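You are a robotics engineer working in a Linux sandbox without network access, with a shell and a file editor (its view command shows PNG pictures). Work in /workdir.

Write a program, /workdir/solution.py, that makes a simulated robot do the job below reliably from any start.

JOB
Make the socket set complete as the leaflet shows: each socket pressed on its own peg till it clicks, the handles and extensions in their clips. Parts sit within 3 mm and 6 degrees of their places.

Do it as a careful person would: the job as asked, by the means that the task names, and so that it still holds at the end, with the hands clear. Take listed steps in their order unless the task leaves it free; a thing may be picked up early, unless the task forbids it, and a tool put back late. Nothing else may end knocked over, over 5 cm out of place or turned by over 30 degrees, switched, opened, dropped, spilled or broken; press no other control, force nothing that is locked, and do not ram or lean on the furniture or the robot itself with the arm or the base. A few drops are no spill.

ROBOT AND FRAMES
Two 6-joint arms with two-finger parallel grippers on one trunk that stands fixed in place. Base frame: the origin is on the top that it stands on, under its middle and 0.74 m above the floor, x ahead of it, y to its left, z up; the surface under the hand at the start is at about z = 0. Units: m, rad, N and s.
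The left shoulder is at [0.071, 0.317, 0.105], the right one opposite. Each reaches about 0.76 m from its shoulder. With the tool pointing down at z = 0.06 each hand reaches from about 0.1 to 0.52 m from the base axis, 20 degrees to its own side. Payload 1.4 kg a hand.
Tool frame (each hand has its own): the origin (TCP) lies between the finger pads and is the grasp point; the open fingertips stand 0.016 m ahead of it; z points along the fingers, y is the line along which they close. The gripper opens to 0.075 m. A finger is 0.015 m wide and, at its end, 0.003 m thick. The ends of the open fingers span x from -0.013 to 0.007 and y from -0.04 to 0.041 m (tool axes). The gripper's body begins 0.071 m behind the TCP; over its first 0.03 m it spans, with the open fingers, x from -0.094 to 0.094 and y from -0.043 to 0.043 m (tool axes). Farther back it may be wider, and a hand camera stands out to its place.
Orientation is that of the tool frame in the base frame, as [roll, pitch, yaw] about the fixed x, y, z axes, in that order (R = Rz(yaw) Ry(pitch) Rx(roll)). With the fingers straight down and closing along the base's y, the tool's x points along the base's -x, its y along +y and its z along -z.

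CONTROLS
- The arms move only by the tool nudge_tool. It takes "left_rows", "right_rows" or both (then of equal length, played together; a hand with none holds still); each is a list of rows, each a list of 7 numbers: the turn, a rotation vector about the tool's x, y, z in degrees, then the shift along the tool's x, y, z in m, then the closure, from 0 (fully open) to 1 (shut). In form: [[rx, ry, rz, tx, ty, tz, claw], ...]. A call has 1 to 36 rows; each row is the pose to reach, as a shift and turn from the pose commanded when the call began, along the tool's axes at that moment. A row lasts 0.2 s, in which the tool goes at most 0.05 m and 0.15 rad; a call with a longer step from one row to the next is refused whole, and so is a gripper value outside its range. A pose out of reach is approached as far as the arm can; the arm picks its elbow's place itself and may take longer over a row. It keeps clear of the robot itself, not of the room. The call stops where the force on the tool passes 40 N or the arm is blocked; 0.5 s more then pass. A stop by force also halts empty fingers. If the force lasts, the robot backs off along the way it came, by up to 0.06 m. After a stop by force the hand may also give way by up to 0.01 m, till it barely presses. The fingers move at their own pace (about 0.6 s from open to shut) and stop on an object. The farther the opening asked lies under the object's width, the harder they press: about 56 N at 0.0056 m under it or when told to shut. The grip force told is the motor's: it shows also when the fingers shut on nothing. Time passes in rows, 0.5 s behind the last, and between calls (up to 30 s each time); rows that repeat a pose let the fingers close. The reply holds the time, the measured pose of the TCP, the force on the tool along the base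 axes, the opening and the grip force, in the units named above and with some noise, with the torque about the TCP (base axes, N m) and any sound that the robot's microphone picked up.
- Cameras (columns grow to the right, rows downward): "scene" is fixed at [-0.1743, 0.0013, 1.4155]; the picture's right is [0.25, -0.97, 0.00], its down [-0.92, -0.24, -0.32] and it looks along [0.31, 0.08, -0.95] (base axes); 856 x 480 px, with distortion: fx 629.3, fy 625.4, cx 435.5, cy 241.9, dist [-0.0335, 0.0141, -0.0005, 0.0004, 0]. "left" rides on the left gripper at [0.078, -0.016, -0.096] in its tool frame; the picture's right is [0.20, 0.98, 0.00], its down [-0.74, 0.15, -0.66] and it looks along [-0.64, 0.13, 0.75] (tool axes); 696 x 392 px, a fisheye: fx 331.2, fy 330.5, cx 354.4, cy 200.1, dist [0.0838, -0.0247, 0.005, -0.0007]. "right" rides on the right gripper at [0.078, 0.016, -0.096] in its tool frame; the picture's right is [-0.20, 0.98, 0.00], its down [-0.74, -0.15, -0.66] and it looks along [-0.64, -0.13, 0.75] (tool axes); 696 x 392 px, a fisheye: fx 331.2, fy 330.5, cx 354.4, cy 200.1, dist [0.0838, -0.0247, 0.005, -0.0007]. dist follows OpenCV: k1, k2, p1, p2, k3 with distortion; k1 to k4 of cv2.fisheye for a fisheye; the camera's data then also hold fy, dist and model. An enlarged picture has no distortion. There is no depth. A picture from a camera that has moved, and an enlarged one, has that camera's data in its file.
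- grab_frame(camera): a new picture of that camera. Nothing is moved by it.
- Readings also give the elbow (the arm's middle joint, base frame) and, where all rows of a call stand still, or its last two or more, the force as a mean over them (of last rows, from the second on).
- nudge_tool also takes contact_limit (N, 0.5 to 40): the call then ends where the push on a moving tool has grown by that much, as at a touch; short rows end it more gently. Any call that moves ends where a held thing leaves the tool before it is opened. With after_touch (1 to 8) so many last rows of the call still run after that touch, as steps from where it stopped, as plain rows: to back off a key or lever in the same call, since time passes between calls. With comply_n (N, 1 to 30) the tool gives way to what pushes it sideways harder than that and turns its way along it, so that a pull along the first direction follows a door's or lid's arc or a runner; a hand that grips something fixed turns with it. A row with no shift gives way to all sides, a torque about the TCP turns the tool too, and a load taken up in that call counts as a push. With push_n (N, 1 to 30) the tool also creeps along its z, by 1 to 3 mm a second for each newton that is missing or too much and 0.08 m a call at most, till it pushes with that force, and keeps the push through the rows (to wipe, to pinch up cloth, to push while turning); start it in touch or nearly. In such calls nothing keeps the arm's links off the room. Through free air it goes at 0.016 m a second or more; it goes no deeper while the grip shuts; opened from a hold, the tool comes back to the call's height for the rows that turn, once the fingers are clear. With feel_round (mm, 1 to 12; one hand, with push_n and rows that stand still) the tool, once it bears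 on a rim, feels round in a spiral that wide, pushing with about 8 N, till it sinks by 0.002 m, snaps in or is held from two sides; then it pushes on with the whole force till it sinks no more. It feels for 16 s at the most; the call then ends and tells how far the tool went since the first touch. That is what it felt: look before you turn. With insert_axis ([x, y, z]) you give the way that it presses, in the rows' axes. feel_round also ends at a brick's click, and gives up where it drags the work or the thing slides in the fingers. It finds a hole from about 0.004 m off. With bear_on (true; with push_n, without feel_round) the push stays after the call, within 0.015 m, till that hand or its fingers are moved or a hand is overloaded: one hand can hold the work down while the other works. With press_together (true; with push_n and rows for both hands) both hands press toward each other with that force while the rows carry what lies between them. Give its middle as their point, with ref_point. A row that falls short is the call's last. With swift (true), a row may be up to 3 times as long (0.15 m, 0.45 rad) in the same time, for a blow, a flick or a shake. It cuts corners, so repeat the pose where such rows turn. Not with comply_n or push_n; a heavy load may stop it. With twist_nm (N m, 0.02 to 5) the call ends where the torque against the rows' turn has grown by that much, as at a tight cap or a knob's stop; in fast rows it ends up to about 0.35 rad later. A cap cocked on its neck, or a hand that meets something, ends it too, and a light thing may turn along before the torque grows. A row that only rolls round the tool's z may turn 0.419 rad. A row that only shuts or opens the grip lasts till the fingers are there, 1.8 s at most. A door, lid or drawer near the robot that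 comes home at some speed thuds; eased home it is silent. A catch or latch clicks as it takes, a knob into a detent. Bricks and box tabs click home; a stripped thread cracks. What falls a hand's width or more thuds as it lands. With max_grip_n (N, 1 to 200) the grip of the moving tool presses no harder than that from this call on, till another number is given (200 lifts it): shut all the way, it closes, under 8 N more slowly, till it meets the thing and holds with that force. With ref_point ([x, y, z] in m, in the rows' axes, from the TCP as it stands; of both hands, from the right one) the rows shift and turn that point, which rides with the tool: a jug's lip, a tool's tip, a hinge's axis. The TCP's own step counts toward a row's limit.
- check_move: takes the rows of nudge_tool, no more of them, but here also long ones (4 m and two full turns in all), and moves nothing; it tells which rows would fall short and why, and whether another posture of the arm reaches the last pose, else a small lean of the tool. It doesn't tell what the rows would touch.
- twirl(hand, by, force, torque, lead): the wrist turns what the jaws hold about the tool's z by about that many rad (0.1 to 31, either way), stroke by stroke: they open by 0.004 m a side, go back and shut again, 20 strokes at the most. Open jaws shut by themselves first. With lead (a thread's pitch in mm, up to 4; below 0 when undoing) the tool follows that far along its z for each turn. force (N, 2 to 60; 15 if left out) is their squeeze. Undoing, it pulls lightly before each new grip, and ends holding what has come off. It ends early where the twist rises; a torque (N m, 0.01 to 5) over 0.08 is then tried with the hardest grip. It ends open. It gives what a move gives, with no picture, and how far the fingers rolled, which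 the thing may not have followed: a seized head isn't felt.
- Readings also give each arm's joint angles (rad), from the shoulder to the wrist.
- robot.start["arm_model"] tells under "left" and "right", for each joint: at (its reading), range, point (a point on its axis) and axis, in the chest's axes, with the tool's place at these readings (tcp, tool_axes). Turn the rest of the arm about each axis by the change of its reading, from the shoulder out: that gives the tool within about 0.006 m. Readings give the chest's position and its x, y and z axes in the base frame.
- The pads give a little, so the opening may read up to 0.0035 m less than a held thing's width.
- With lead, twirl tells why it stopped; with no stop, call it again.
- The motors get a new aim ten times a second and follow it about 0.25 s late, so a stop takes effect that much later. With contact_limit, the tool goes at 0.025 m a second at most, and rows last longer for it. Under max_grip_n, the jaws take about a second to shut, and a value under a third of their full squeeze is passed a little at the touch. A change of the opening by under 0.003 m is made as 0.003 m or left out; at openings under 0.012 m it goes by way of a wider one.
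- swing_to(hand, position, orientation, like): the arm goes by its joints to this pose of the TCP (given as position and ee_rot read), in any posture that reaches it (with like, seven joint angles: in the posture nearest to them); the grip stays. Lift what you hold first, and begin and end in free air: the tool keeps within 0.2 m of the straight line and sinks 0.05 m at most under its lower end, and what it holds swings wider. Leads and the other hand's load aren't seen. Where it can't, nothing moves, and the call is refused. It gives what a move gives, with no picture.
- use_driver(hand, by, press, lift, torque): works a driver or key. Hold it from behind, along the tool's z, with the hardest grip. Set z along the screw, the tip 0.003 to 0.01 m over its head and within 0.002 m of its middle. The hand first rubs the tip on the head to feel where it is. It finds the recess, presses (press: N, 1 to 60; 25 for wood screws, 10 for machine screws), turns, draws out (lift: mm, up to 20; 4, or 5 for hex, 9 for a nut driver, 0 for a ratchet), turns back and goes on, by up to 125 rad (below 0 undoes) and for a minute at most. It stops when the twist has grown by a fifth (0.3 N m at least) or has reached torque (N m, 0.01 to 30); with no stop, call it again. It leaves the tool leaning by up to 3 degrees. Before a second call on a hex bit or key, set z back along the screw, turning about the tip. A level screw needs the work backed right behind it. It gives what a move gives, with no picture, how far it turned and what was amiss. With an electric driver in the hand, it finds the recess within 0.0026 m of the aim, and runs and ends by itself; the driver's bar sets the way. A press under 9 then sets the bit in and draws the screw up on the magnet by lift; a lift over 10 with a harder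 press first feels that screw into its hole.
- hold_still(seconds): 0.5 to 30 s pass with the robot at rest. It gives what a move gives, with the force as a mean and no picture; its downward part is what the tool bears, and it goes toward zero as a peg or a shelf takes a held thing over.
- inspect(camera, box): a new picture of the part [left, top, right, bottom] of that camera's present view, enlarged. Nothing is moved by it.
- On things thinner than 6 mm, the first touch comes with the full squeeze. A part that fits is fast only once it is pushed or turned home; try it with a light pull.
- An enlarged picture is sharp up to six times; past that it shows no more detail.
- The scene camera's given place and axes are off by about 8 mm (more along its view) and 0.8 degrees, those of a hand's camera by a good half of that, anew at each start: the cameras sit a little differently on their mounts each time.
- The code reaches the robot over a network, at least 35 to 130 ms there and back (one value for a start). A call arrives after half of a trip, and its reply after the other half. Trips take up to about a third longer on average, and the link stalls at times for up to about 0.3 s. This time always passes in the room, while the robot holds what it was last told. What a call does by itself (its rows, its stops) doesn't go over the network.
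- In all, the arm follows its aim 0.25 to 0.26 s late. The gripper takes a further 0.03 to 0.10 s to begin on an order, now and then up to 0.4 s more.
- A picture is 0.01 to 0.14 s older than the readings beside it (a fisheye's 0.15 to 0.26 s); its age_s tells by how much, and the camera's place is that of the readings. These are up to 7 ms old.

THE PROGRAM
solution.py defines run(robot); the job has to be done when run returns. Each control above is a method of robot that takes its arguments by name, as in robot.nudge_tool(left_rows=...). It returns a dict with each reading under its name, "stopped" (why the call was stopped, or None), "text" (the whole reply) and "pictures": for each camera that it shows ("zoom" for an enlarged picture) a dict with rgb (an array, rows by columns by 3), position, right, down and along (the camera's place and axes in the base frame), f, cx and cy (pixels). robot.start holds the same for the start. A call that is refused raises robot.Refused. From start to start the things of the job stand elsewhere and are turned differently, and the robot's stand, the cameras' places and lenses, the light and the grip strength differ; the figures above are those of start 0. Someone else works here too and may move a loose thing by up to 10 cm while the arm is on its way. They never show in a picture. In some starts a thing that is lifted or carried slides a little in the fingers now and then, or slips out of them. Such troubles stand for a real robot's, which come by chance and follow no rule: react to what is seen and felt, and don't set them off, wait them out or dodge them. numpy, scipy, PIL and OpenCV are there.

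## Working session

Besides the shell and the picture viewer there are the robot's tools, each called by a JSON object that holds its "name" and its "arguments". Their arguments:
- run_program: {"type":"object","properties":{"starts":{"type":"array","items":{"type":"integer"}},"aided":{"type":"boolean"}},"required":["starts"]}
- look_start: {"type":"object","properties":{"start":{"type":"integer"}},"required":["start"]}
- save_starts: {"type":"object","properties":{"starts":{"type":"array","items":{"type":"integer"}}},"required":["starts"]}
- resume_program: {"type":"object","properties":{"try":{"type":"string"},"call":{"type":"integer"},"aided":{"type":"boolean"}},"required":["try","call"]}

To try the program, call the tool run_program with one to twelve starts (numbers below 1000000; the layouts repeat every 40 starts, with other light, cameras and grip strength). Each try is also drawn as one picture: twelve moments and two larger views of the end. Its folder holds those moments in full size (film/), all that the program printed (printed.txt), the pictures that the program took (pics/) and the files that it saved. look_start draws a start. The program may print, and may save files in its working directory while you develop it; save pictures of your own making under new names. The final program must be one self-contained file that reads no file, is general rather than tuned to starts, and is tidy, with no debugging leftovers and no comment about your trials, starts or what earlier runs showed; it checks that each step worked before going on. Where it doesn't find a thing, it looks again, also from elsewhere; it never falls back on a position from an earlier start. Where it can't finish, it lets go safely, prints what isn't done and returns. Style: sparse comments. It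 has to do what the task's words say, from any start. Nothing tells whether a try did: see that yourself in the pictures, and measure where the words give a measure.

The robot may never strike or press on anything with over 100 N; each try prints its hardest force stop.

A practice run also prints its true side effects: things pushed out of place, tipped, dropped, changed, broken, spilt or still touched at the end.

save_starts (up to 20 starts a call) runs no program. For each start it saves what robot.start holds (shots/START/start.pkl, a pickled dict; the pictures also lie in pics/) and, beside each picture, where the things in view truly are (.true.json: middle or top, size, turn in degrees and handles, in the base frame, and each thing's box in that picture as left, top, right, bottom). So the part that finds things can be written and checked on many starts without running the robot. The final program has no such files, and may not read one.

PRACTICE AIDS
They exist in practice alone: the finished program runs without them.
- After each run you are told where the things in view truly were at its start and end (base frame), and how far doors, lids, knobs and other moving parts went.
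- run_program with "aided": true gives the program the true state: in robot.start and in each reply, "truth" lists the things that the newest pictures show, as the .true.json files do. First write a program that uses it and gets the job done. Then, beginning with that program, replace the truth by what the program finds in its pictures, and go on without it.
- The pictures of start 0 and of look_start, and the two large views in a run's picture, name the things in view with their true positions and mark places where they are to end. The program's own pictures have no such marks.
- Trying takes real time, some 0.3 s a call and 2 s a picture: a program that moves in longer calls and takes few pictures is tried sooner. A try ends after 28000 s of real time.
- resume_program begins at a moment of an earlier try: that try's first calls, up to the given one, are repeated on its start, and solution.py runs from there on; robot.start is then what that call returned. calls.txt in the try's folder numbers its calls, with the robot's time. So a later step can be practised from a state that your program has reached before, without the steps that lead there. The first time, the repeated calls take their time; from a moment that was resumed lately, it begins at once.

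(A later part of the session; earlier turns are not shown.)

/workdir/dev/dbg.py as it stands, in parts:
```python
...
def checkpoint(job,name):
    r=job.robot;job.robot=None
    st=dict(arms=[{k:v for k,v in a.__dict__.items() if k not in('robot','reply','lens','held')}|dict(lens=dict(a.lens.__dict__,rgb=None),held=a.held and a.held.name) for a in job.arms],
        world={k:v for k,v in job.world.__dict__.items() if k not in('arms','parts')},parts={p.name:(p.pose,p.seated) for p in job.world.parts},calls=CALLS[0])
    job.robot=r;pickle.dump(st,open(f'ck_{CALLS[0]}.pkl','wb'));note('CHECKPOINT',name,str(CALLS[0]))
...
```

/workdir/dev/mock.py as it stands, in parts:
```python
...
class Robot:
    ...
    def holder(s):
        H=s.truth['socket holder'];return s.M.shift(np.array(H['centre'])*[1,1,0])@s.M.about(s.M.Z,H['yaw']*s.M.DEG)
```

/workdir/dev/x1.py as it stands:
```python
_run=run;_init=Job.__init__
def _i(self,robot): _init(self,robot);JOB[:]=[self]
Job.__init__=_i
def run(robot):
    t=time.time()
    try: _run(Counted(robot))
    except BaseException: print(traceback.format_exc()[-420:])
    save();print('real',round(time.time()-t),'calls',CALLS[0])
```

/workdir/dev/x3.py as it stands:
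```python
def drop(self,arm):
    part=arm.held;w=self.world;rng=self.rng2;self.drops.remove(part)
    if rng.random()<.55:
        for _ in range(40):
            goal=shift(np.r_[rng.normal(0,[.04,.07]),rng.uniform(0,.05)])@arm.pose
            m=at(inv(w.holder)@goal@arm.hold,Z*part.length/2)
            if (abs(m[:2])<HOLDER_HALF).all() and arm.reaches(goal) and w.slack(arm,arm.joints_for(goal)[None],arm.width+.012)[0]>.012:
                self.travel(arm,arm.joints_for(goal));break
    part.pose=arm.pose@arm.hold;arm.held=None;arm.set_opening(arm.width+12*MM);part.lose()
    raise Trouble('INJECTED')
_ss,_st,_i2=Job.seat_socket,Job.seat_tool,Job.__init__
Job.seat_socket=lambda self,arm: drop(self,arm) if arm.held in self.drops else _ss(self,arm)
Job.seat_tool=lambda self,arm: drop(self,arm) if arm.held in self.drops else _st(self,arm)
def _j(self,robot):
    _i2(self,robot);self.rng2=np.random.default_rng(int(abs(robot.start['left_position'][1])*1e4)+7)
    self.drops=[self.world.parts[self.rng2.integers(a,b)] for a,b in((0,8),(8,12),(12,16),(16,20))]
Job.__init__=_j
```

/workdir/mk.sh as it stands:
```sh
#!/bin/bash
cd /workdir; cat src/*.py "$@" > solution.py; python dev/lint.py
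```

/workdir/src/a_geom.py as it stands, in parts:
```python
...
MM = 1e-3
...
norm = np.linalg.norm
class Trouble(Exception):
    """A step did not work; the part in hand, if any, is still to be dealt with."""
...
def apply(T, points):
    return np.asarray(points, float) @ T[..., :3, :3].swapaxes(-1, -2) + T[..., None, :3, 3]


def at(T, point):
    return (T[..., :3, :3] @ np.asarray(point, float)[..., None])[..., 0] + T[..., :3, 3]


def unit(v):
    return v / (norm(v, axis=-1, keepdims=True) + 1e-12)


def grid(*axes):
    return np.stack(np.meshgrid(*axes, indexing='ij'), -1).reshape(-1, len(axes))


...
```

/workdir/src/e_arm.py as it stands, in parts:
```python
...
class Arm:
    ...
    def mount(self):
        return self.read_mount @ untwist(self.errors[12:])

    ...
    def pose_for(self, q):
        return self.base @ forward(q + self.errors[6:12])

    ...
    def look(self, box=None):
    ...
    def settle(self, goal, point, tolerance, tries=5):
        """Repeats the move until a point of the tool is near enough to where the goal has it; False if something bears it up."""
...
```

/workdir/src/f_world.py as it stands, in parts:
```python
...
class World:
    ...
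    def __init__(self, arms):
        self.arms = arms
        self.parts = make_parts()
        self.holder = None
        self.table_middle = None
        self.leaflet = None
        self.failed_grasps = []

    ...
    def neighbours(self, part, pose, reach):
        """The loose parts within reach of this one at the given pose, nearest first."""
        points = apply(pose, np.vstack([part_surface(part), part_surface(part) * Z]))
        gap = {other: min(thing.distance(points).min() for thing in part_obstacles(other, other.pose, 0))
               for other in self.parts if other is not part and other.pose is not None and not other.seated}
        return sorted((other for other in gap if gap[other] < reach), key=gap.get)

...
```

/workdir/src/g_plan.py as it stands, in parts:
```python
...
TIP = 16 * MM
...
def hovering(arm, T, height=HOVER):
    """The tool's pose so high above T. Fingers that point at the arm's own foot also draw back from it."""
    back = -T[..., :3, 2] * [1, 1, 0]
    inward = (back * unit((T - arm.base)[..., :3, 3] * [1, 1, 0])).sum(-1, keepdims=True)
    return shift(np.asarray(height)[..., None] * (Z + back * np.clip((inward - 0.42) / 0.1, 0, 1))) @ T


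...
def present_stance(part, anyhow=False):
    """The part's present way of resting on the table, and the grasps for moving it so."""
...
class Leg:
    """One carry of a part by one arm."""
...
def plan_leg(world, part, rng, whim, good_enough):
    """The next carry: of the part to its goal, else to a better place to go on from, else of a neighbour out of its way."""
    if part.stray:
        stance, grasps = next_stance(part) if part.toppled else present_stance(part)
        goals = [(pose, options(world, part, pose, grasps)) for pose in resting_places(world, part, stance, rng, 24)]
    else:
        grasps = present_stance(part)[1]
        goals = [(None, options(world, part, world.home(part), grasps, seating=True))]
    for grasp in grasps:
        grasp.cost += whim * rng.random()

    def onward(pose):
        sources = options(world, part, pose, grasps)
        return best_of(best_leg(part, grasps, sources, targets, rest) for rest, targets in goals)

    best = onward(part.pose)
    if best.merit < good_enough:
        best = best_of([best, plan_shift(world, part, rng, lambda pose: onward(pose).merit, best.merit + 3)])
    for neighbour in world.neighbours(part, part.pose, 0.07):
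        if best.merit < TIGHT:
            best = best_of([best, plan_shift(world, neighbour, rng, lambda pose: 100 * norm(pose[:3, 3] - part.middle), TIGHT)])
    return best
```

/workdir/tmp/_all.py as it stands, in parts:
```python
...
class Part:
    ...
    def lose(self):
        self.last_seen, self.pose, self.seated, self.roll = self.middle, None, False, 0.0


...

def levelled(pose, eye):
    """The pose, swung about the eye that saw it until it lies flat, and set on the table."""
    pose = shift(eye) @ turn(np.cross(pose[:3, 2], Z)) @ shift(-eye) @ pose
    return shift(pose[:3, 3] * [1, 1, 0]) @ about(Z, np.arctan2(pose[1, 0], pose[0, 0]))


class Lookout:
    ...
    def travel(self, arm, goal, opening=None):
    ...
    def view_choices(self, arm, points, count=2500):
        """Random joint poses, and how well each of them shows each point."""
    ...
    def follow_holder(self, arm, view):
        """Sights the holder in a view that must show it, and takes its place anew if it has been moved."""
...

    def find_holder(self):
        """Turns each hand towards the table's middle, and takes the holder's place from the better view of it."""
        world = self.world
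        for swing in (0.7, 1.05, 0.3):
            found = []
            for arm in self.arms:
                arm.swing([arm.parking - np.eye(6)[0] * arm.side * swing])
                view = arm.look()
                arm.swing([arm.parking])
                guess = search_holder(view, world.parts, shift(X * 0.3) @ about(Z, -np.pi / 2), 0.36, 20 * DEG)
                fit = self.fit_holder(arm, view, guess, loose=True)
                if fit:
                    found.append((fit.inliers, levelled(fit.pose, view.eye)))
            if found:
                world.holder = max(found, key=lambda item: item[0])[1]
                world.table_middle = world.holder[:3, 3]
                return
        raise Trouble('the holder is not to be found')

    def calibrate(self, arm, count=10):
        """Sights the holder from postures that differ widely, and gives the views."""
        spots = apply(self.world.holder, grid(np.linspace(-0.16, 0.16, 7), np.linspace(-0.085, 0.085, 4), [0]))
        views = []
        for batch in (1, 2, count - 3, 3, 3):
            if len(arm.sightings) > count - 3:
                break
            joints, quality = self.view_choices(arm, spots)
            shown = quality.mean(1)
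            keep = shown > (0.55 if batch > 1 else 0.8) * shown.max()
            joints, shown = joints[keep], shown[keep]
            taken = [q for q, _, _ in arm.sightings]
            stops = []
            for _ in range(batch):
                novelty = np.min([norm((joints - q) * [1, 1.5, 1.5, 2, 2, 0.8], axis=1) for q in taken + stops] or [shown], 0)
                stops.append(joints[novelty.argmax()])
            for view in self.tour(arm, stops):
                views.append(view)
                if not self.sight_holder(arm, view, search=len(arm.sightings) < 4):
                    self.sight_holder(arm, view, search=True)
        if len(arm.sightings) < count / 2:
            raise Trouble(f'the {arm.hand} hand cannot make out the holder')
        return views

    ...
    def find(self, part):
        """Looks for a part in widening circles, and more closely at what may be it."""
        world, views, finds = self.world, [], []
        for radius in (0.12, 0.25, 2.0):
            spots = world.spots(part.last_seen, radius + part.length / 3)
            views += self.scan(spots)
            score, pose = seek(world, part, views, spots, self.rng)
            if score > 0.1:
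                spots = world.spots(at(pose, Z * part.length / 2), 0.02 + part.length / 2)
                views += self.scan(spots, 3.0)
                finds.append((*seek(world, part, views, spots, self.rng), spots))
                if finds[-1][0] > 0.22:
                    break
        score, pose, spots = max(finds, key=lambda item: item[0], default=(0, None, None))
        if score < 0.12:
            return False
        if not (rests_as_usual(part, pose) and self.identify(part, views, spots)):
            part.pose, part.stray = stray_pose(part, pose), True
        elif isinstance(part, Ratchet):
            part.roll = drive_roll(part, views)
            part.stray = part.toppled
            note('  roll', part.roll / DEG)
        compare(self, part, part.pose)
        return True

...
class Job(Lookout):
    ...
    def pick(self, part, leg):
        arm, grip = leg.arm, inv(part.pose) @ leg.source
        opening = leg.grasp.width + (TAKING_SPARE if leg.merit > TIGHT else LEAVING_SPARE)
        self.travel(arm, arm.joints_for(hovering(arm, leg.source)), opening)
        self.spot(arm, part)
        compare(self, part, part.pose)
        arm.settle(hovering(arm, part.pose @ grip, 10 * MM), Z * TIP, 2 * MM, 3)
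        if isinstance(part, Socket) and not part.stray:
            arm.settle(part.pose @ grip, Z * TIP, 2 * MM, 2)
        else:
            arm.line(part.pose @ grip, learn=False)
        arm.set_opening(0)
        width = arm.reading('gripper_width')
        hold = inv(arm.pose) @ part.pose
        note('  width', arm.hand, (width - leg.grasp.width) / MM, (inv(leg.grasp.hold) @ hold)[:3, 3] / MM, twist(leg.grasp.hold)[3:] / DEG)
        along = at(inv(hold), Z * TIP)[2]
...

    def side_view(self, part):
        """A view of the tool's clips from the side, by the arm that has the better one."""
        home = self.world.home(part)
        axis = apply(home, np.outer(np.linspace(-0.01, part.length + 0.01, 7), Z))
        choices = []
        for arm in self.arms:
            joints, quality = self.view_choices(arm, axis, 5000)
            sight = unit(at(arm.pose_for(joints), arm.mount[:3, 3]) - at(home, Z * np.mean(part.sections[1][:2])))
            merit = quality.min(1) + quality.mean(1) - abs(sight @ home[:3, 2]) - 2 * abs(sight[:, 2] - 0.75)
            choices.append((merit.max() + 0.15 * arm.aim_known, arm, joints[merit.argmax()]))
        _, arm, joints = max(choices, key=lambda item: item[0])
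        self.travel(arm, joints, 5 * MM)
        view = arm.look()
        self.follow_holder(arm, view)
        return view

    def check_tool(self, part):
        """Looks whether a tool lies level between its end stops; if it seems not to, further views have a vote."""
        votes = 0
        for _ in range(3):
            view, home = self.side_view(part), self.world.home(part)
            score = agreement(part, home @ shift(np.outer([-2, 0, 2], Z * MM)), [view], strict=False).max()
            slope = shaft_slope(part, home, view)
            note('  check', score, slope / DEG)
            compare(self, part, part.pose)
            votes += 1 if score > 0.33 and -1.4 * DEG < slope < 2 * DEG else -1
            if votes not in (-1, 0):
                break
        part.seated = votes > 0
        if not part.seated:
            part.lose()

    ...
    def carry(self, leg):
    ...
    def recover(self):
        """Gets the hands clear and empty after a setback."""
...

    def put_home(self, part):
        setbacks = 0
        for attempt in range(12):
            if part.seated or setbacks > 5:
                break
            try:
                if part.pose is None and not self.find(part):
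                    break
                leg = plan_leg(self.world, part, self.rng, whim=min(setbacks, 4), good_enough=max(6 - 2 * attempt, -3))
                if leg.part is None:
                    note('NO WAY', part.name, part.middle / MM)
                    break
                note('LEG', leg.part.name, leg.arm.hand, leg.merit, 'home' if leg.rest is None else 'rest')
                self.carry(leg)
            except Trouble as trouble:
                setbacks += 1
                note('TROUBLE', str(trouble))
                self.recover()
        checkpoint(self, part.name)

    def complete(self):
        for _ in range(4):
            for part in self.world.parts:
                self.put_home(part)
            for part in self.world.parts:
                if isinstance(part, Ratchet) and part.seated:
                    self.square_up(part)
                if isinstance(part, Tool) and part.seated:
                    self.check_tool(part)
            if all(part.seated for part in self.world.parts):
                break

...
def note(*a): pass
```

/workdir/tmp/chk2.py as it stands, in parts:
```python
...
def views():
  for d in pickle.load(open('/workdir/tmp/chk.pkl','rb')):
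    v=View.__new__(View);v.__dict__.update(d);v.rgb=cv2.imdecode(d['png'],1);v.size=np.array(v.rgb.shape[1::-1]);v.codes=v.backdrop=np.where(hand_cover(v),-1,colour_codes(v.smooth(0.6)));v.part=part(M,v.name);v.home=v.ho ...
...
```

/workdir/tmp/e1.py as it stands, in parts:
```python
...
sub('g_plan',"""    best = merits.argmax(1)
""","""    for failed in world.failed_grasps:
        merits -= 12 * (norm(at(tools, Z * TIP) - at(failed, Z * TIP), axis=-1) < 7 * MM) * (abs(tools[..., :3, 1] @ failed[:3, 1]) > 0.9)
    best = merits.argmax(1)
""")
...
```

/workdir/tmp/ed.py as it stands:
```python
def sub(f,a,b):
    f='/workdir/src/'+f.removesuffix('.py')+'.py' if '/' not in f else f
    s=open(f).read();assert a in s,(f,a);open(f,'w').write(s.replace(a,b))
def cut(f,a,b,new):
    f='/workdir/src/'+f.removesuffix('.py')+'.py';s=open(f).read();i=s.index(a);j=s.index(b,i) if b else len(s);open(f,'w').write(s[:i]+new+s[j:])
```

```bash
cd /workdir && cat > tmp/e2.py <<'E'
import sys;sys.path.insert(0,'tmp')
from ed import *
sub('f_world','self.failed_grasps = []','self.tried_grasps = []  # on dropped parts; one that has failed is not repeated')
sub('g_plan',"""    for failed in world.failed_grasps:
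        merits -= 12 * (norm(at(tools, Z * TIP) - at(failed, Z * TIP), axis=-1) < 7 * MM) * (abs(tools[..., :3, 1] @ failed[:3, 1]) > 0.9)
""","""    for tried in world.tried_grasps:
        merits -= 12 * (norm(at(tools - tried, Z * TIP), axis=-1) < 7 * MM) * (abs(tools[..., :3, 1] @ tried[:3, 1]) > 0.9)
""")
sub('i_job',"""        arm.settle(hovering(arm, part.pose @ grip, 10 * MM), Z * TIP, 2 * MM, 3)
""","""        if part.stray:
            self.world.tried_grasps.append(part.pose @ grip)
        if not arm.settle(hovering(arm, part.pose @ grip, 10 * MM), Z * TIP, 2 * MM, 3):
            part.lose()
            raise Trouble(f'something is in the way of the {part.name}')
""")
cut('i_job','    def side_view(','    def check_tool(','''    def side_view(self, part):
        """A view of the tool's clips from the side."""
        home = self.world.home(part)

        def sideways(eyes):
            sight = unit(eyes - at(home, Z * np.mean(part.sections[1][:2])))
            return -abs(sight @ home[:3, 2]) - 2 * abs(sight[:, 2] - 0.75)

        return self.holder_view(apply(home, np.outer(np.linspace(-0.01, part.length + 0.01, 7), Z)), sideways)

''')
sub('h_look','    def find_holder(self):','''    def holder_view(self, points, bonus=lambda eyes: 0):
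        """The best view that either arm can get of some points on the holder."""
        choices = []
        for arm in self.arms:
            joints, quality = self.view_choices(arm, points, 5000)
            merit = quality.min(1) + quality.mean(1) + bonus(at(arm.pose_for(joints), arm.mount[:3, 3]))
            choices.append((merit.max() + 0.15 * arm.aim_known, arm, joints[merit.argmax()]))
        _, arm, joints = max(choices, key=lambda item: item[0])
        self.travel(arm, joints, 5 * MM)
        view = arm.look()
        self.follow_holder(arm, view)
        return view

    def find_holder(self):''')
sub('h_look',"        spots = apply(self.world.holder, grid(np.linspace(-0.16, 0.16, 7), np.linspace(-0.085, 0.085, 4), [0]))\n","")
sub('h_look',"            joints, quality = self.view_choices(arm, spots)\n            shown","            joints, quality = self.view_choices(arm, apply(self.world.holder, HOLDER_SPOTS))\n            shown")
sub('h_look',"def levelled(","HOLDER_SPOTS = grid(np.linspace(-0.16, 0.16, 7), np.linspace(-0.085, 0.085, 4), [0])\n\n\ndef levelled(")
sub('h_look',"world, views, finds = self.world, [], []\n","world, finds = self.world, []\n        views = [self.holder_view(apply(world.holder, HOLDER_SPOTS))]\n")
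cut('i_job','    def put_home(','    def complete(','''    def take_stock(self):
        """Finds every part whose place is not known, so that the hands can keep clear of it."""
        for part in self.world.parts:
            if part.pose is None and part not in self.missing and not self.find(part):
                self.missing.append(part)

    def put_home(self, part):
        setbacks = 0
        for attempt in range(14):
            if part.seated or setbacks > 5:
                break
            try:
                self.take_stock()
                if part.pose is None:
                    break
                leg = plan_leg(self.world, part, self.rng, whim=min(setbacks, 4), good_enough=max(6 - 2 * attempt, -3))
                if leg.part is None:
                    note('NO WAY', part.name, part.middle / MM)
                    break
                note('LEG', leg.part.name, leg.arm.hand, leg.merit, 'home' if leg.rest is None else 'rest')
                self.carry(leg)
            except Trouble as trouble:
                setbacks += 1
                note('TROUBLE', str(trouble))
                self.recover()
        checkpoint(self, part.name)

''')
sub('i_job',"""        for _ in range(4):
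            for part in self.world.parts:
                self.put_home(part)""","""        for _ in range(4):
            self.missing = []
            for part in self.world.parts:
                self.put_home(part)""")
sub('g_plan',"""    else:
        grasps = present_stance(part)[1]
""","""    elif world.neighbours(part, world.home(part), 3 * MM):
        return Leg()
    else:
        grasps = present_stance(part)[1]
""")
E
python tmp/e2.py; grep -n "last_seen" src/*.py; sed -n 1,113p src/a_geom.py
```

```text
src/b_model.py:41:    last_seen: np.ndarray = None
src/b_model.py:75:        self.last_seen, self.pose, self.seated, self.roll = self.middle, None, False, 0.0
src/h_look.py:235:            spots = world.spots(part.last_seen, radius + part.length / 3)
"""Completes the socket set with both arms, guided by the hand cameras.

Poses are 4x4 matrices. Each arm is calibrated against the printed holder, so that both work in the holder's world.
"""
from contextlib import suppress
from dataclasses import dataclass
from functools import cache

import cv2
import numpy as np
from scipy.optimize import least_squares
from scipy.spatial.transform import Rotation

MM = 1e-3
DEG = np.pi / 180
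X, Y, Z = np.eye(3)
inv = np.linalg.inv
norm = np.linalg.norm


class Trouble(Exception):
    """A step did not work; the part in hand, if any, is still to be dealt with."""


# ---------------------------------------------------------------- poses and kinematics

def shift(p):
    p = np.asarray(p, float)
    T = np.zeros(p.shape[:-1] + (4, 4)) + np.eye(4)
    T[..., :3, 3] = p
    return T


def turn(v):
    v = np.asarray(v, float)
    T = shift(0 * v)
    T[..., :3, :3] = Rotation.from_rotvec(v.reshape(-1, 3)).as_matrix().reshape(v.shape + (3,))
    return T


def about(axis, angle):
    return turn(np.multiply.outer(angle, axis))


def untwist(v):
    return shift(v[..., :3]) @ turn(v[..., 3:])


def twist(T):
    v = Rotation.from_matrix(T[..., :3, :3].reshape(-1, 3, 3)).as_rotvec()
    return np.concatenate([T[..., :3, 3], v.reshape(T.shape[:-2] + (3,))], -1)


def apply(T, points):
    return np.asarray(points, float) @ T[..., :3, :3].swapaxes(-1, -2) + T[..., None, :3, 3]


def at(T, point):
    return (T[..., :3, :3] @ np.asarray(point, float)[..., None])[..., 0] + T[..., :3, 3]


def unit(v):
    return v / (norm(v, axis=-1, keepdims=True) + 1e-12)


def grid(*axes):
    return np.stack(np.meshgrid(*axes, indexing='ij'), -1).reshape(-1, len(axes))


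def downward(p, yaw, tilt):
    """Tool pose at p with the fingers down, tilted towards the heading yaw."""
    return shift(p) @ about(Z, yaw) @ about(Y, np.pi - tilt)


LINKS = np.array([[0, 0, 0], [0.02, 0, 0], [0, 0, 0.264], [-0.06, 0, 0.245], [0, 0, 0.074], [0, 0, 0]])
AXES = (Z, Y, Y, Y, X, Z)
WRIST_TO_TCP = np.array([0.044, 0, 0.1663])
LOWEST = np.array([-2.583, -1.536, 0.44, -1.536, -1.536, -2.059])
HIGHEST = np.array([2.583, 2.059, 3.054, 1.536, 1.536, 2.059])


def joint_frames(q):
    frames = [np.eye(4)]
    for j in range(6):
        frames.append(frames[-1] @ shift(LINKS[j]) @ about(AXES[j], q[..., j]))
    return frames[1:] + [frames[-1] @ shift(WRIST_TO_TCP)]


def forward(q):
    return joint_frames(q)[-1]


def inverse(T):
    """Joint angles for tool poses in the arm's own frame; beyond their range where out of reach."""
    wrist = at(T, -WRIST_TO_TCP)
    q1 = np.arctan2(wrist[..., 1], wrist[..., 0])
    M = about(Z, -q1) @ T
    pitch = np.arctan2(M[..., 0, 2], M[..., 2, 2]) % (2 * np.pi)
    x = norm(wrist[..., :2], axis=-1) - LINKS[1, 0] - LINKS[4, 2] * np.sin(pitch)
    z = wrist[..., 2] - LINKS[4, 2] * np.cos(pitch)
    upper, fore = norm(LINKS[2:4], axis=1)
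    cosine = (x * x + z * z - upper ** 2 - fore ** 2) / (2 * upper * fore)
    bend = np.arccos(np.clip(cosine, -1, 1))
    q2 = np.arctan2(x, z) - np.arctan2(fore * np.sin(bend), upper + fore * np.cos(bend))
    q3 = bend + np.arctan2(-LINKS[3, 0], LINKS[3, 2])
    q5 = -np.arcsin(np.clip(M[..., 1, 2], -1, 1))
    return np.stack([q1, q2, q3, pitch - q2 - q3, q5, np.arctan2(M[..., 1, 0], M[..., 1, 1])], -1)


def joint_room(q):
    return np.minimum(q - LOWEST, HIGHEST - q).min(-1)
```

```bash
cd /workdir && cat > tmp/e3.py <<'E'
import sys;sys.path.insert(0,'tmp')
from ed import *
sub('b_model',"    last_seen: np.ndarray = None\n","    last_seen: np.ndarray = None\n    missing: bool = False  # looked for in vain\n")
sub('i_job',"""            if part.pose is None and part not in self.missing and not self.find(part):
                self.missing.append(part)
""","""            if part.pose is None and not part.missing:
                part.missing = not self.find(part)
""")
sub('i_job',"""            self.missing = []
            for part in self.world.parts:
                self.put_home(part)""","""            for part in self.world.parts:
                part.missing = False
                self.put_home(part)""")
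sub('h_look',"world, finds = self.world, []\n        views = [self.holder_view(apply(world.holder, HOLDER_SPOTS))]\n","""world, views, finds = self.world, [], []
        with suppress(Trouble):
            views.append(self.holder_view(apply(world.holder, HOLDER_SPOTS)))
""")
E
python tmp/e3.py; ./mk.sh dev/dbg.py dev/x1.py dev/x3.py; (timeout 560 python dev/smoke.py 3 0.12 "red,deep blue,ratchet,short" & timeout 560 python dev/smoke.py 23 0.15 "teal,deep green,spinner,grey"; wait)
```

```text
unused: ['SHOW']
The set is complete.
left [] calls 241 26 s Counter({'TROUBLE the right arm stopped: force': 1, 'TROUBLE the left arm stopped: force': 1}) []
The set is complete.
left [] calls 575 83 s Counter({'TROUBLE the right arm stopped: force': 2, 'TROUBLE the spinner handle is no longer where ': 2, 'TROUBLE something slipped out of the right han': 1}) []
```

{"name": "run_program", "arguments": {"starts": [103,126,131,136,147,158], "aided": true}}

```text
start 103: the program ran to its end; ended at 1840 s after 877 calls; force stops 0; side effects: none; picture: runs/056_start103/film.png
truly, at the start (base frame, m): socket holder middle [0.288, -0.271, 0.018], turned -83.0 degrees; ratchet handle middle [0.307, 0.209, 0.017], turned -1.0 degrees; short extension middle [0.351, -0.54, 0.01], turned -98.0 degrees; long extension middle [0.301, -0.72, 0.009], turned -30.0 degrees; spinner handle middle [0.461, 0.022, 0.013], turned -111.0 degrees; red-banded socket middle [0.077, -0.099, 0.021], turned -67.0 degrees; orange-banded socket middle [0.101, -0.657, 0.021], turned -25.0 degrees; yellow-banded socket middle [0.224, 0.04, 0.021], turned 68.0 degrees; teal-banded socket middle [0.294, 0.114, 0.019], turned -158.0 degrees; blue-banded socket middle [0.043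, -0.459, 0.019], turned -60.0 degrees; purple-banded socket middle [0.109, 0.058, 0.019], turned -27.0 degrees; pink-banded socket middle [0.298, -0.503, 0.019], turned 150.0 degrees; brown-banded socket middle [0.156, 0.05, 0.019], turned -71.0 degrees; white-banded socket middle [0.094, -0.518, 0.019], turned -40.0 degrees; black-banded socket middle [0.155, 0.139, 0.019], turned 106.0 degrees; grey-banded socket middle [0.214, -0.574, 0.019], turned 83.0 degrees
truly, at the end (base frame, m): socket holder middle [0.288, -0.271, 0.018], turned -83.0 degrees; ratchet handle middle [0.242, -0.22, 0.036], turned -82.0 degrees; short extension middle [0.267, -0.398, 0.031], turned -83.0 degrees; long extension middle [0.193, -0.193, 0.031], turned -83.0 degrees; spinner handle middle [0.216, -0.369, 0.031], turned -83.0 degrees; red-banded socket middle [0.346, -0.111, 0.033], turned -119.0 degrees; orange-banded socket middle [0.353, -0.165, 0.033], turned 141.0 degrees; yellow-banded socket middle [0.359, -0.215, 0.033], turned 73.0 degrees; green-banded socket middle [0.365, -0.261, 0.033], turned 95.0 degrees; teal-banded socket middle [0.371, -0.304, 0.031], turned 97.0 degrees; blue-banded socket middle [0.376, -0.344, 0.031], turned 162.0 degrees; purple-banded socket middle [0.381, -0.38, 0.031], turned -163.0 degrees; pink-banded socket middle [0.386, -0.414, 0.031], turned 135.0 degrees; brown-banded socket middle [0.282, -0.119, 0.031], turned -94.0 degrees; white-banded socket middle [0.288, -0.162, 0.031], turned 74.0 degrees; black-banded socket middle [0.294, -0.205, 0.031], turned 52.0 degrees
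The set is complete.
real 1580 calls 877

start 126: the program ran to its end; ended at 2184 s after 1041 calls; force stops 0; side effects: none; picture: runs/056_start126/film.png
truly, at the start (base frame, m): socket holder middle [0.353, -0.017, 0.018], turned -93.0 degrees; ratchet handle middle [0.414, 0.456, 0.017], turned 12.0 degrees; short extension middle [0.451, -0.349, 0.01], turned -57.0 degrees; long extension middle [0.21, -0.444, 0.009], turned 8.0 degrees; spinner handle middle [0.449, 0.3, 0.013], turned -96.0 degrees; red-banded socket middle [0.193, 0.221, 0.021], turned -60.0 degrees; orange-banded socket middle [0.156, -0.382, 0.021], turned -2.0 degrees; yellow-banded socket middle [0.291, 0.296, 0.021], turned 80.0 degrees; green-banded socket middle [0.291, -0.317, 0.021], turned 68.0 degrees; teal-banded socket middle [0.38, 0.349, 0.019], turned -125.0 degrees; blue-banded socket middle [0.168, -0.15, 0.019], turned -51.0 degrees; purple-banded socket middle [0.214, 0.371, 0.019], turned -35.0 degrees; pink-banded socket middle [0.359, -0.252, 0.019], turned 167.0 degrees; brown-banded socket middle [0.239, 0.303, 0.019], turned -62.0 degrees; black-banded socket middle [0.36, 0.292, 0.019], turned 93.0 degrees; grey-banded socket middle [0.346, -0.403, 0.019], turned 139.0 degrees
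truly, at the end (base frame, m): socket holder middle [0.353, -0.017, 0.018], turned -93.0 degrees; ratchet handle middle [0.317, 0.041, 0.036], turned -93.0 degrees; short extension middle [0.307, -0.139, 0.031], turned -93.0 degrees; long extension middle [0.273, 0.076, 0.031], turned -93.0 degrees; spinner handle middle [0.265, -0.099, 0.031], turned -93.0 degrees; red-banded socket middle [0.439, 0.129, 0.033], turned -63.0 degrees; orange-banded socket middle [0.436, 0.075, 0.033], turned 168.0 degrees; yellow-banded socket middle [0.433, 0.025, 0.033], turned 8.0 degrees; green-banded socket middle [0.43, -0.022, 0.033], turned 135.0 degrees; teal-banded socket middle [0.428, -0.065, 0.031], turned 166.0 degrees; blue-banded socket middle [0.426, -0.105, 0.031], turned -12.0 degrees; purple-banded socket middle [0.424, -0.142, 0.031], turned -132.0 degrees; pink-banded socket middle [0.422, -0.176, 0.031], turned -134.0 degrees; brown-banded socket middle [0.375, 0.134, 0.031], turned -93.0 degrees; white-banded socket middle [0.372, 0.09, 0.031], turned 84.0 degrees; black-banded socket middle [0.37, 0.047, 0.031], turned 41.0 degrees
The set is complete.
real 1810 calls 1041

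start 131: the program ran to its end; ended at 2011 s after 956 calls; force stops 0; side effects: none; picture: runs/056_start131/film.png
truly, at the start (base frame, m): socket holder middle [0.286, -0.222, 0.018], turned -90.0 degrees; ratchet handle middle [0.402, 0.241, 0.017], turned -13.0 degrees; short extension middle [0.363, -0.553, 0.01], turned -100.0 degrees; long extension middle [0.319, -0.677, 0.009], turned -2.0 degrees; spinner handle middle [0.497, 0.035, 0.013], turned -58.0 degrees; red-banded socket middle [0.102, -0.048, 0.021], turned -121.0 degrees; orange-banded socket middle [0.112, -0.496, 0.021], turned 19.0 degrees; yellow-banded socket middle [0.178, 0.009, 0.021], turned 34.0 degrees; green-banded socket middle [0.291, -0.536, 0.021], turned 71.0 degrees; teal-banded socket middle [0.359, 0.15, 0.019], turned -123.0 degrees; blue-banded socket middle [0.213, -0.467, 0.019], turned -88.0 degrees; purple-banded socket middle [0.175, 0.172, 0.019], turned 4.0 degrees; pink-banded socket middle [0.362, -0.457, 0.019], turned 121.0 degrees; brown-banded socket middle [0.193, 0.088, 0.019], turned -26.0 degrees; white-banded socket middle [0.232, -0.544, 0.019], turned -53.0 degrees; black-banded socket middle [0.25, 0.152, 0.019], turned 126.0 degrees
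truly, at the end (base frame, m): socket holder middle [0.286, -0.222, 0.018], turned -90.0 degrees; ratchet handle middle [0.248, -0.166, 0.036], turned -90.0 degrees; short extension middle [0.248, -0.345, 0.031], turned -91.0 degrees; long extension middle [0.203, -0.133, 0.031], turned -91.0 degrees; spinner handle middle [0.201, -0.309, 0.031], turned -90.0 degrees; red-banded socket middle [0.365, -0.072, 0.033], turned -82.0 degrees; orange-banded socket middle [0.364, -0.126, 0.033], turned -163.0 degrees; yellow-banded socket middle [0.364, -0.176, 0.033], turned 35.0 degrees; green-banded socket middle [0.364, -0.223, 0.033], turned -178.0 degrees; teal-banded socket middle [0.364, -0.266, 0.031], turned -93.0 degrees; blue-banded socket middle [0.364, -0.306, 0.031], turned -38.0 degrees; purple-banded socket middle [0.364, -0.344, 0.031], turned -16.0 degrees; pink-banded socket middle [0.364, -0.377, 0.031], turned 81.0 degrees; brown-banded socket middle [0.301, -0.071, 0.031], turned -27.0 degrees; white-banded socket middle [0.3, -0.114, 0.031], turned 38.0 degrees; black-banded socket middle [0.3, -0.157, 0.031], turned 34.0 degrees
The set is complete.
real 1695 calls 956

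start 136: the program ran to its end; ended at 1983 s after 921 calls; force stops 0; side effects: none; picture: runs/056_start136/film.png
truly, at the start (base frame, m): socket holder middle [0.266, -0.219, 0.018], turned -93.0 degrees; ratchet handle middle [0.378, 0.259, 0.017], turned 20.0 degrees; short extension middle [0.349, -0.538, 0.01], turned -102.0 degrees; long extension middle [0.201, -0.646, 0.009], turned 0.0 degrees; spinner handle middle [0.41, 0.107, 0.013], turned -89.0 degrees; red-banded socket middle [0.201, 0.034, 0.021], turned -85.0 degrees; orange-banded socket middle [0.123, -0.591, 0.021], turned -5.0 degrees; yellow-banded socket middle [0.276, 0.103, 0.021], turned 78.0 degrees; green-banded socket middle [0.412, -0.54, 0.021], turned 44.0 degrees; teal-banded socket middle [0.343, 0.164, 0.019], turned -120.0 degrees; blue-banded socket middle [0.095, -0.429, 0.019], turned -116.0 degrees; purple-banded socket middle [0.16, 0.105, 0.019], turned -45.0 degrees; pink-banded socket middle [0.34, -0.453, 0.019], turned -177.0 degrees; brown-banded socket middle [0.12, 0.041, 0.019], turned -36.0 degrees; white-banded socket middle [0.252, -0.52, 0.019], turned -30.0 degrees; black-banded socket middle [0.277, 0.161, 0.019], turned 143.0 degrees
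truly, at the end (base frame, m): socket holder middle [0.266, -0.219, 0.018], turned -93.0 degrees; ratchet handle middle [0.23, -0.161, 0.036], turned -93.0 degrees; short extension middle [0.223, -0.34, 0.031], turned -93.0 degrees; long extension middle [0.186, -0.126, 0.031], turned -93.0 degrees; spinner handle middle [0.109, -0.226, 0.013], turned -83.0 degrees; red-banded socket middle [0.351, -0.072, 0.033], turned -77.0 degrees; orange-banded socket middle [0.349, -0.126, 0.033], turned 132.0 degrees; yellow-banded socket middle [0.346, -0.177, 0.033], turned 74.0 degrees; green-banded socket middle [0.344, -0.223, 0.033], turned 130.0 degrees; teal-banded socket middle [0.342, -0.266, 0.031], turned -93.0 degrees; blue-banded socket middle [0.34, -0.306, 0.031], turned -130.0 degrees; purple-banded socket middle [0.338, -0.343, 0.031], turned 173.0 degrees; pink-banded socket middle [0.337, -0.377, 0.031], turned 23.0 degrees; brown-banded socket middle [0.287, -0.068, 0.031], turned -68.0 degrees; white-banded socket middle [0.285, -0.111, 0.031], turned 135.0 degrees; black-banded socket middle [0.283, -0.155, 0.031], turned 88.0 degrees
Not done: spinner handle.
real 1644 calls 921

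start 147: the program ran to its end; ended at 2001 s after 922 calls; force stops 0; side effects: none; picture: runs/056_start147/film.png
truly, at the start (base frame, m): socket holder middle [0.337, 0.194, 0.018], turned -92.0 degrees; ratchet handle middle [0.359, 0.655, 0.017], turned 21.0 degrees; short extension middle [0.451, -0.127, 0.01], turned -80.0 degrees; long extension middle [0.349, -0.286, 0.009], turned 29.0 degrees; spinner handle middle [0.462, 0.487, 0.013], turned -100.0 degrees; red-banded socket middle [0.132, 0.42, 0.021], turned -68.0 degrees; orange-banded socket middle [0.115, -0.098, 0.021], turned -41.0 degrees; yellow-banded socket middle [0.278, 0.491, 0.021], turned 76.0 degrees; green-banded socket middle [0.281, -0.112, 0.021], turned 72.0 degrees; teal-banded socket middle [0.387, 0.541, 0.019], turned -127.0 degrees; blue-banded socket middle [0.082, 0.055, 0.019], turned -90.0 degrees; purple-banded socket middle [0.164, 0.484, 0.019], turned -29.0 degrees; pink-banded socket middle [0.371, -0.05, 0.019], turned 151.0 degrees; brown-banded socket middle [0.217, 0.502, 0.019], turned -57.0 degrees; white-banded socket middle [0.196, -0.125, 0.019], turned -49.0 degrees; black-banded socket middle [0.212, 0.44, 0.019], turned 133.0 degrees
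truly, at the end (base frame, m): socket holder middle [0.337, 0.194, 0.018], turned -92.0 degrees; ratchet handle middle [0.3, 0.252, 0.036], turned -92.0 degrees; short extension middle [0.295, 0.073, 0.031], turned -91.0 degrees; long extension middle [0.256, 0.286, 0.031], turned -92.0 degrees; spinner handle middle [0.251, 0.11, 0.031], turned -91.0 degrees; red-banded socket middle [0.419, 0.343, 0.033], turned -68.0 degrees; orange-banded socket middle [0.418, 0.289, 0.033], turned -8.0 degrees; yellow-banded socket middle [0.416, 0.238, 0.033], turned -15.0 degrees; green-banded socket middle [0.415, 0.192, 0.033], turned 71.0 degrees; teal-banded socket middle [0.414, 0.148, 0.031], turned 142.0 degrees; blue-banded socket middle [0.413, 0.108, 0.031], turned -72.0 degrees; purple-banded socket middle [0.412, 0.072, 0.031], turned 94.0 degrees; pink-banded socket middle [0.411, 0.037, 0.031], turned -175.0 degrees; brown-banded socket middle [0.355, 0.346, 0.031], turned -99.0 degrees; white-banded socket middle [0.354, 0.302, 0.031], turned 40.0 degrees; black-banded socket middle [0.353, 0.259, 0.031], turned 71.0 degrees
The set is complete.
real 1665 calls 922

start 158: the program ran to its end; ended at 2546 s after 1172 calls; force stops 0; side effects: none; picture: runs/056_start158/film.png
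truly, at the start (base frame, m): socket holder middle [0.336, -0.012, 0.018], turned -86.0 degrees; ratchet handle middle [0.371, 0.458, 0.017], turned -14.0 degrees; short extension middle [0.386, -0.345, 0.01], turned -71.0 degrees; long extension middle [0.273, -0.448, 0.009], turned -7.0 degrees; spinner handle middle [0.455, 0.3, 0.013], turned -87.0 degrees; red-banded socket middle [0.144, 0.189, 0.021], turned -60.0 degrees; orange-banded socket middle [0.13, -0.396, 0.021], turned -7.0 degrees; yellow-banded socket middle [0.216, 0.225, 0.021], turned 62.0 degrees; green-banded socket middle [0.293, -0.32, 0.021], turned 70.0 degrees; teal-banded socket middle [0.294, 0.251, 0.019], turned -119.0 degrees; blue-banded socket middle [0.12, -0.144, 0.019], turned -107.0 degrees; purple-banded socket middle [0.17, 0.326, 0.019], turned -15.0 degrees; pink-banded socket middle [0.406, -0.239, 0.019], turned 139.0 degrees; brown-banded socket middle [0.158, 0.271, 0.019], turned -51.0 degrees; white-banded socket middle [0.189, -0.29, 0.019], turned -79.0 degrees; black-banded socket middle [0.281, 0.333, 0.019], turned 80.0 degrees
truly, at the end (base frame, m): socket holder middle [0.336, -0.012, 0.018], turned -86.0 degrees; ratchet handle middle [0.294, 0.042, 0.036], turned -87.0 degrees; short extension middle [0.306, -0.137, 0.031], turned -86.0 degrees; long extension middle [0.246, 0.07, 0.031], turned -86.0 degrees; spinner handle middle [0.258, -0.105, 0.031], turned -87.0 degrees; red-banded socket middle [0.404, 0.143, 0.033], turned -68.0 degrees; orange-banded socket middle [0.407, 0.089, 0.033], turned 16.0 degrees; yellow-banded socket middle [0.41, 0.039, 0.033], turned 11.0 degrees; green-banded socket middle [0.413, -0.008, 0.033], turned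 141.0 degrees; teal-banded socket middle [0.416, -0.051, 0.031], turned 173.0 degrees; blue-banded socket middle [0.419, -0.091, 0.031], turned -65.0 degrees; purple-banded socket middle [0.421, -0.128, 0.031], turned -139.0 degrees; pink-banded socket middle [0.424, -0.162, 0.031], turned -150.0 degrees; brown-banded socket middle [0.34, 0.14, 0.031], turned -180.0 degrees; white-banded socket middle [0.342, 0.097, 0.031], turned -121.0 degrees; black-banded socket middle [0.345, 0.054, 0.031], turned 31.0 degrees
The set is complete.
real 2062 calls 1172
```

```bash
cd /workdir; cat ev.sh sh.sh; f=$(find runs/056_start136 -name notes.txt); grep -v "  in \|holder 0\|holder 1\| identify" $f | awk '$1>730' | cut -c1-200 | head -90
```

```text
#!/bin/bash
# ev.sh RUNPREFIX : the unusual events of each run
for d in /workdir/runs/$1*; do echo "== $(basename $d)"; python - $d <<'PY'
import sys,re
last='';out=[];n=0;leg=''
for l in open(sys.argv[1]+'/notes.txt'):
    l=re.sub(' +',' ',l.strip());c,_,t=l.partition(' ');s=None
    if t.startswith('LEG'):
        leg=t[4:];n=0
        if 'rest' in t and 'socket' in t: s=t
    elif t.startswith('down'):
        n+=1
        if n>1: s=f'retry{n} '+leg.split(' socket')[0]
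    elif t.startswith(('TROUBLE','TOUR','NO WAY')): s=t.replace('TROUBLE ','T ').replace('the ','').replace('is no longer where it was','gone').replace('something slipped out of','slip')[:70]
    elif t.startswith('TEXT') and re.sub(r'TEXT \w+ ','',t)!='heard: snap': s=re.sub(r'TEXT \w+ ','',t)[:70]
    elif t.startswith('identify'):
        v=re.findall(r'[\d.]+',t)
        if int(c)>140 or not v or float(v[0])<5.5 or (len(v)>1 and float(v[1])>.75*float(v[0])): s='id '+t[9:].replace(' socket','')
    elif t.startswith('check'):
        v=[float(x) for x in t.split()[1:]]
        if v[0]<.45 or abs(v[1])>2.2: s=t
    if s: out.append(c+' '+s)
print('; '.join(out)[:int(sys.argv[2]) if len(sys.argv)>2 else 1900])
PY
done
#!/bin/bash
awk -v a=$2 -v b=$3 '$1>=a && $1<=b' /workdir/runs/$1/notes.txt | grep -v " in \[\|holder 0\|CHECK" | cut -c1-${4:-130} | sed 's/\.0\b//g; s/, /,/g; s/  */ /g'
733   down [-0.0, -0.0, 0.4] [-0.1, -0.7, 1.9] 7.57
733    dip [2.1, 1.3, -1.1] 7.57 -0.39
734    draw [0.6, 1.2, -1.9] 10.28 -0.56
735    lay [0.5, 1.2, -2.6] 0.67 -0.53
736    push [1.4, 0.3, -3.0] 0.45 -0.12
741   check 0.6 0.0
741    VS est [0.0, -0.0, 0.0] true [-0.8, 1.4, 0.5] tilt 15.0 yaw -93.0
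741 CHECKPOINT short extension 741
741 LEG ratchet handle left 10.19 rest
745 spot ratchet handle 0.77 0.66 [0.8, 0.6, 0.0]
745    VS est [-430.8, 129.8, -19.2] true [-427.9, 124.8, -13.5] tilt 1.0 yaw 20.0
748   width left -0.5 [0.1, -0.7, -0.4] [127.3, 0.0, -127.3]
756 LEG ratchet handle right 10.19 home
760 spot ratchet handle 0.63 0.3 [0.1, 4.7, 0.0]
760    VS est [-161.6, -117.2, -19.2] true [-158.8, -119.4, -13.5] tilt 1.0 yaw -129.0
763   width right -0.5 [-0.5, -1.3, -0.2] [-0.0, 90.0, 0.0]
767    VS est [1.8, -3.7, 17.4] true [4.4, -3.7, 24.5] tilt 1.0 yaw -93.0
770   down [-1.6, 0.1, -1.3] [0.7, 0.1, -1.4] 3.26
770    dip [3.8, 0.2, -3.2] 3.26 -0.08
771    draw [-2.4, -0.3, -4.8] 4.48 -0.45
772    lay [-2.5, 1.0, -2.9] 1.03 -0.14
773    push [-3.4, -0.5, -3.2] 0.9 0.68
778   check 0.57 0.0
778    VS est [0.0, -0.0, 0.0] true [-0.8, 0.0, 5.5] tilt 0.0 yaw -93.0
778 CHECKPOINT ratchet handle 778
778 LEG spinner handle left 9.25 rest
782 spot spinner handle 0.78 0.8 [-1.3, 2.2, 0.0]
782    VS est [-422.8, 212.5, -17.5] true [-420.9, 210.7, -17.5] tilt 15.0 yaw -89.0
787   width left -1.4 [0.2, -1.1, 1.7] [127.3, 0.0, -127.3]
793 LEG spinner handle right 9.54 home
798 spot spinner handle 0.77 0.77 [-0.7, 6.3, -0.0]
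798    VS est [-350.1, -12.6, -17.5] true [-349.0, -13.8, -17.5] tilt 45.0 yaw -159.0
802   width right -1.4 [-1.3, -0.3, 0.1] [-0.0, 90.0, 0.0]
806 TROUBLE INJECTED
824   seek spinner handle [49.6, 49.6, -20.9] [117.1, -231.8, 15.0] [0.1, -1.0, 0.0]
836   seek spinner handle [57.4, 57.4, -24.6] [119.2, -233.8, 13.0] [0.1, -1.0, -0.0]
836    VS est [-73.7, -71.0, -17.5] true [-72.6, -71.4, -17.5] tilt 55.0 yaw -83.0
836 NO WAY spinner handle [119.4, -232.9, 13.0]
836 CHECKPOINT spinner handle 836
836 LEG long extension right 5.52 home
840 spot long extension 0.8 0.7 [-3.3, -0.0, -0.0]
840    VS est [519.2, 34.7, -21.9] true [518.0, 41.4, -21.5] tilt 15.0 yaw 0.0
843   width right -1.1 [1.1, 0.6, 0.7] [-0.0, 90.0, 0.0]
848    VS est [-1.7, -1.1, 16.3] true [4.6, -1.5, 20.5] tilt 16.0 yaw -93.0
851   down [0.3, 1.5, 0.1] [-1.2, 0.1, 0.6] 3.86
851    dip [2.2, 1.3, 0.6] 3.86 0.04
852    draw [-5.9, 2.1, -1.0] 4.67 -0.3
853    lay [-6.2, 1.6, -1.6] 0.37 -0.22
854    push [-8.1, -0.8, -2.4] 0.06 0.17
859   check 0.61 -0.25
859    VS est [0.0, -0.0, 0.0] true [-0.5, -0.8, 0.5] tilt 15.0 yaw -93.0
859 CHECKPOINT long extension 859
861   check 0.58 -0.5
861    VS est [0.0, -0.0, 0.0] true [-0.8, 1.4, 0.5] tilt 15.0 yaw -93.0
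863    VS est [0.0, -0.0, 0.0] true [-0.8, 0.0, 5.5] tilt 0.0 yaw -93.0
866   square right 14.19 12.2 [-0.8, -0.8, 0.9, -0.2, -0.3, -0.4]
872   check 0.62 0.0
872    VS est [0.0, -0.0, 0.0] true [-0.7, -1.0, 5.5] tilt 2.0 yaw -93.0
874   check 0.58 -0.25
874    VS est [0.0, -0.0, 0.0] true [-0.5, -0.8, 0.5] tilt 15.0 yaw -93.0
874 CHECKPOINT red socket 874
874 CHECKPOINT orange socket 874
874 CHECKPOINT yellow socket 874
874 CHECKPOINT green socket 874
874 CHECKPOINT teal socket 874
874 CHECKPOINT blue socket 874
874 CHECKPOINT purple socket 874
874 CHECKPOINT pink socket 874
874 CHECKPOINT brown socket 874
874 CHECKPOINT white socket 874
874 CHECKPOINT black socket 874
874 CHECKPOINT grey socket 874
874 CHECKPOINT deep red socket 874
874 CHECKPOINT deep yellow socket 874
874 CHECKPOINT deep green socket 874
874 CHECKPOINT deep blue socket 874
874 CHECKPOINT short extension 874
874 CHECKPOINT ratchet handle 874
874 NO WAY spinner handle [119.4, -232.9, 13.0]
874 CHECKPOINT spinner handle 874
874 CHECKPOINT long extension 874
876   check 0.65 0.0
876    VS est [0.0, -0.0, 0.0] true [-0.8, 1.4, 0.5] tilt 15.0 yaw -93.0
878    VS est [0.0, -0.0, 0.0] true [-0.7, -1.0, 5.5] tilt 2.0 yaw -93.0
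881   square right 14.19 12.2 [0.0, -0.1, 0.6, 0.1, 0.0, 0.3]
887   check 0.71 0.0
887    VS est [0.0, -0.0, 0.0] true [-0.7, -1.0, 5.5] tilt 3.0 yaw -93.0
889   check 0.58 0.0
889    VS est [0.0, -0.0, 0.0] true [-0.5, -0.8, 0.5] tilt 15.0 yaw -93.0
889 CHECKPOINT red socket 889
```

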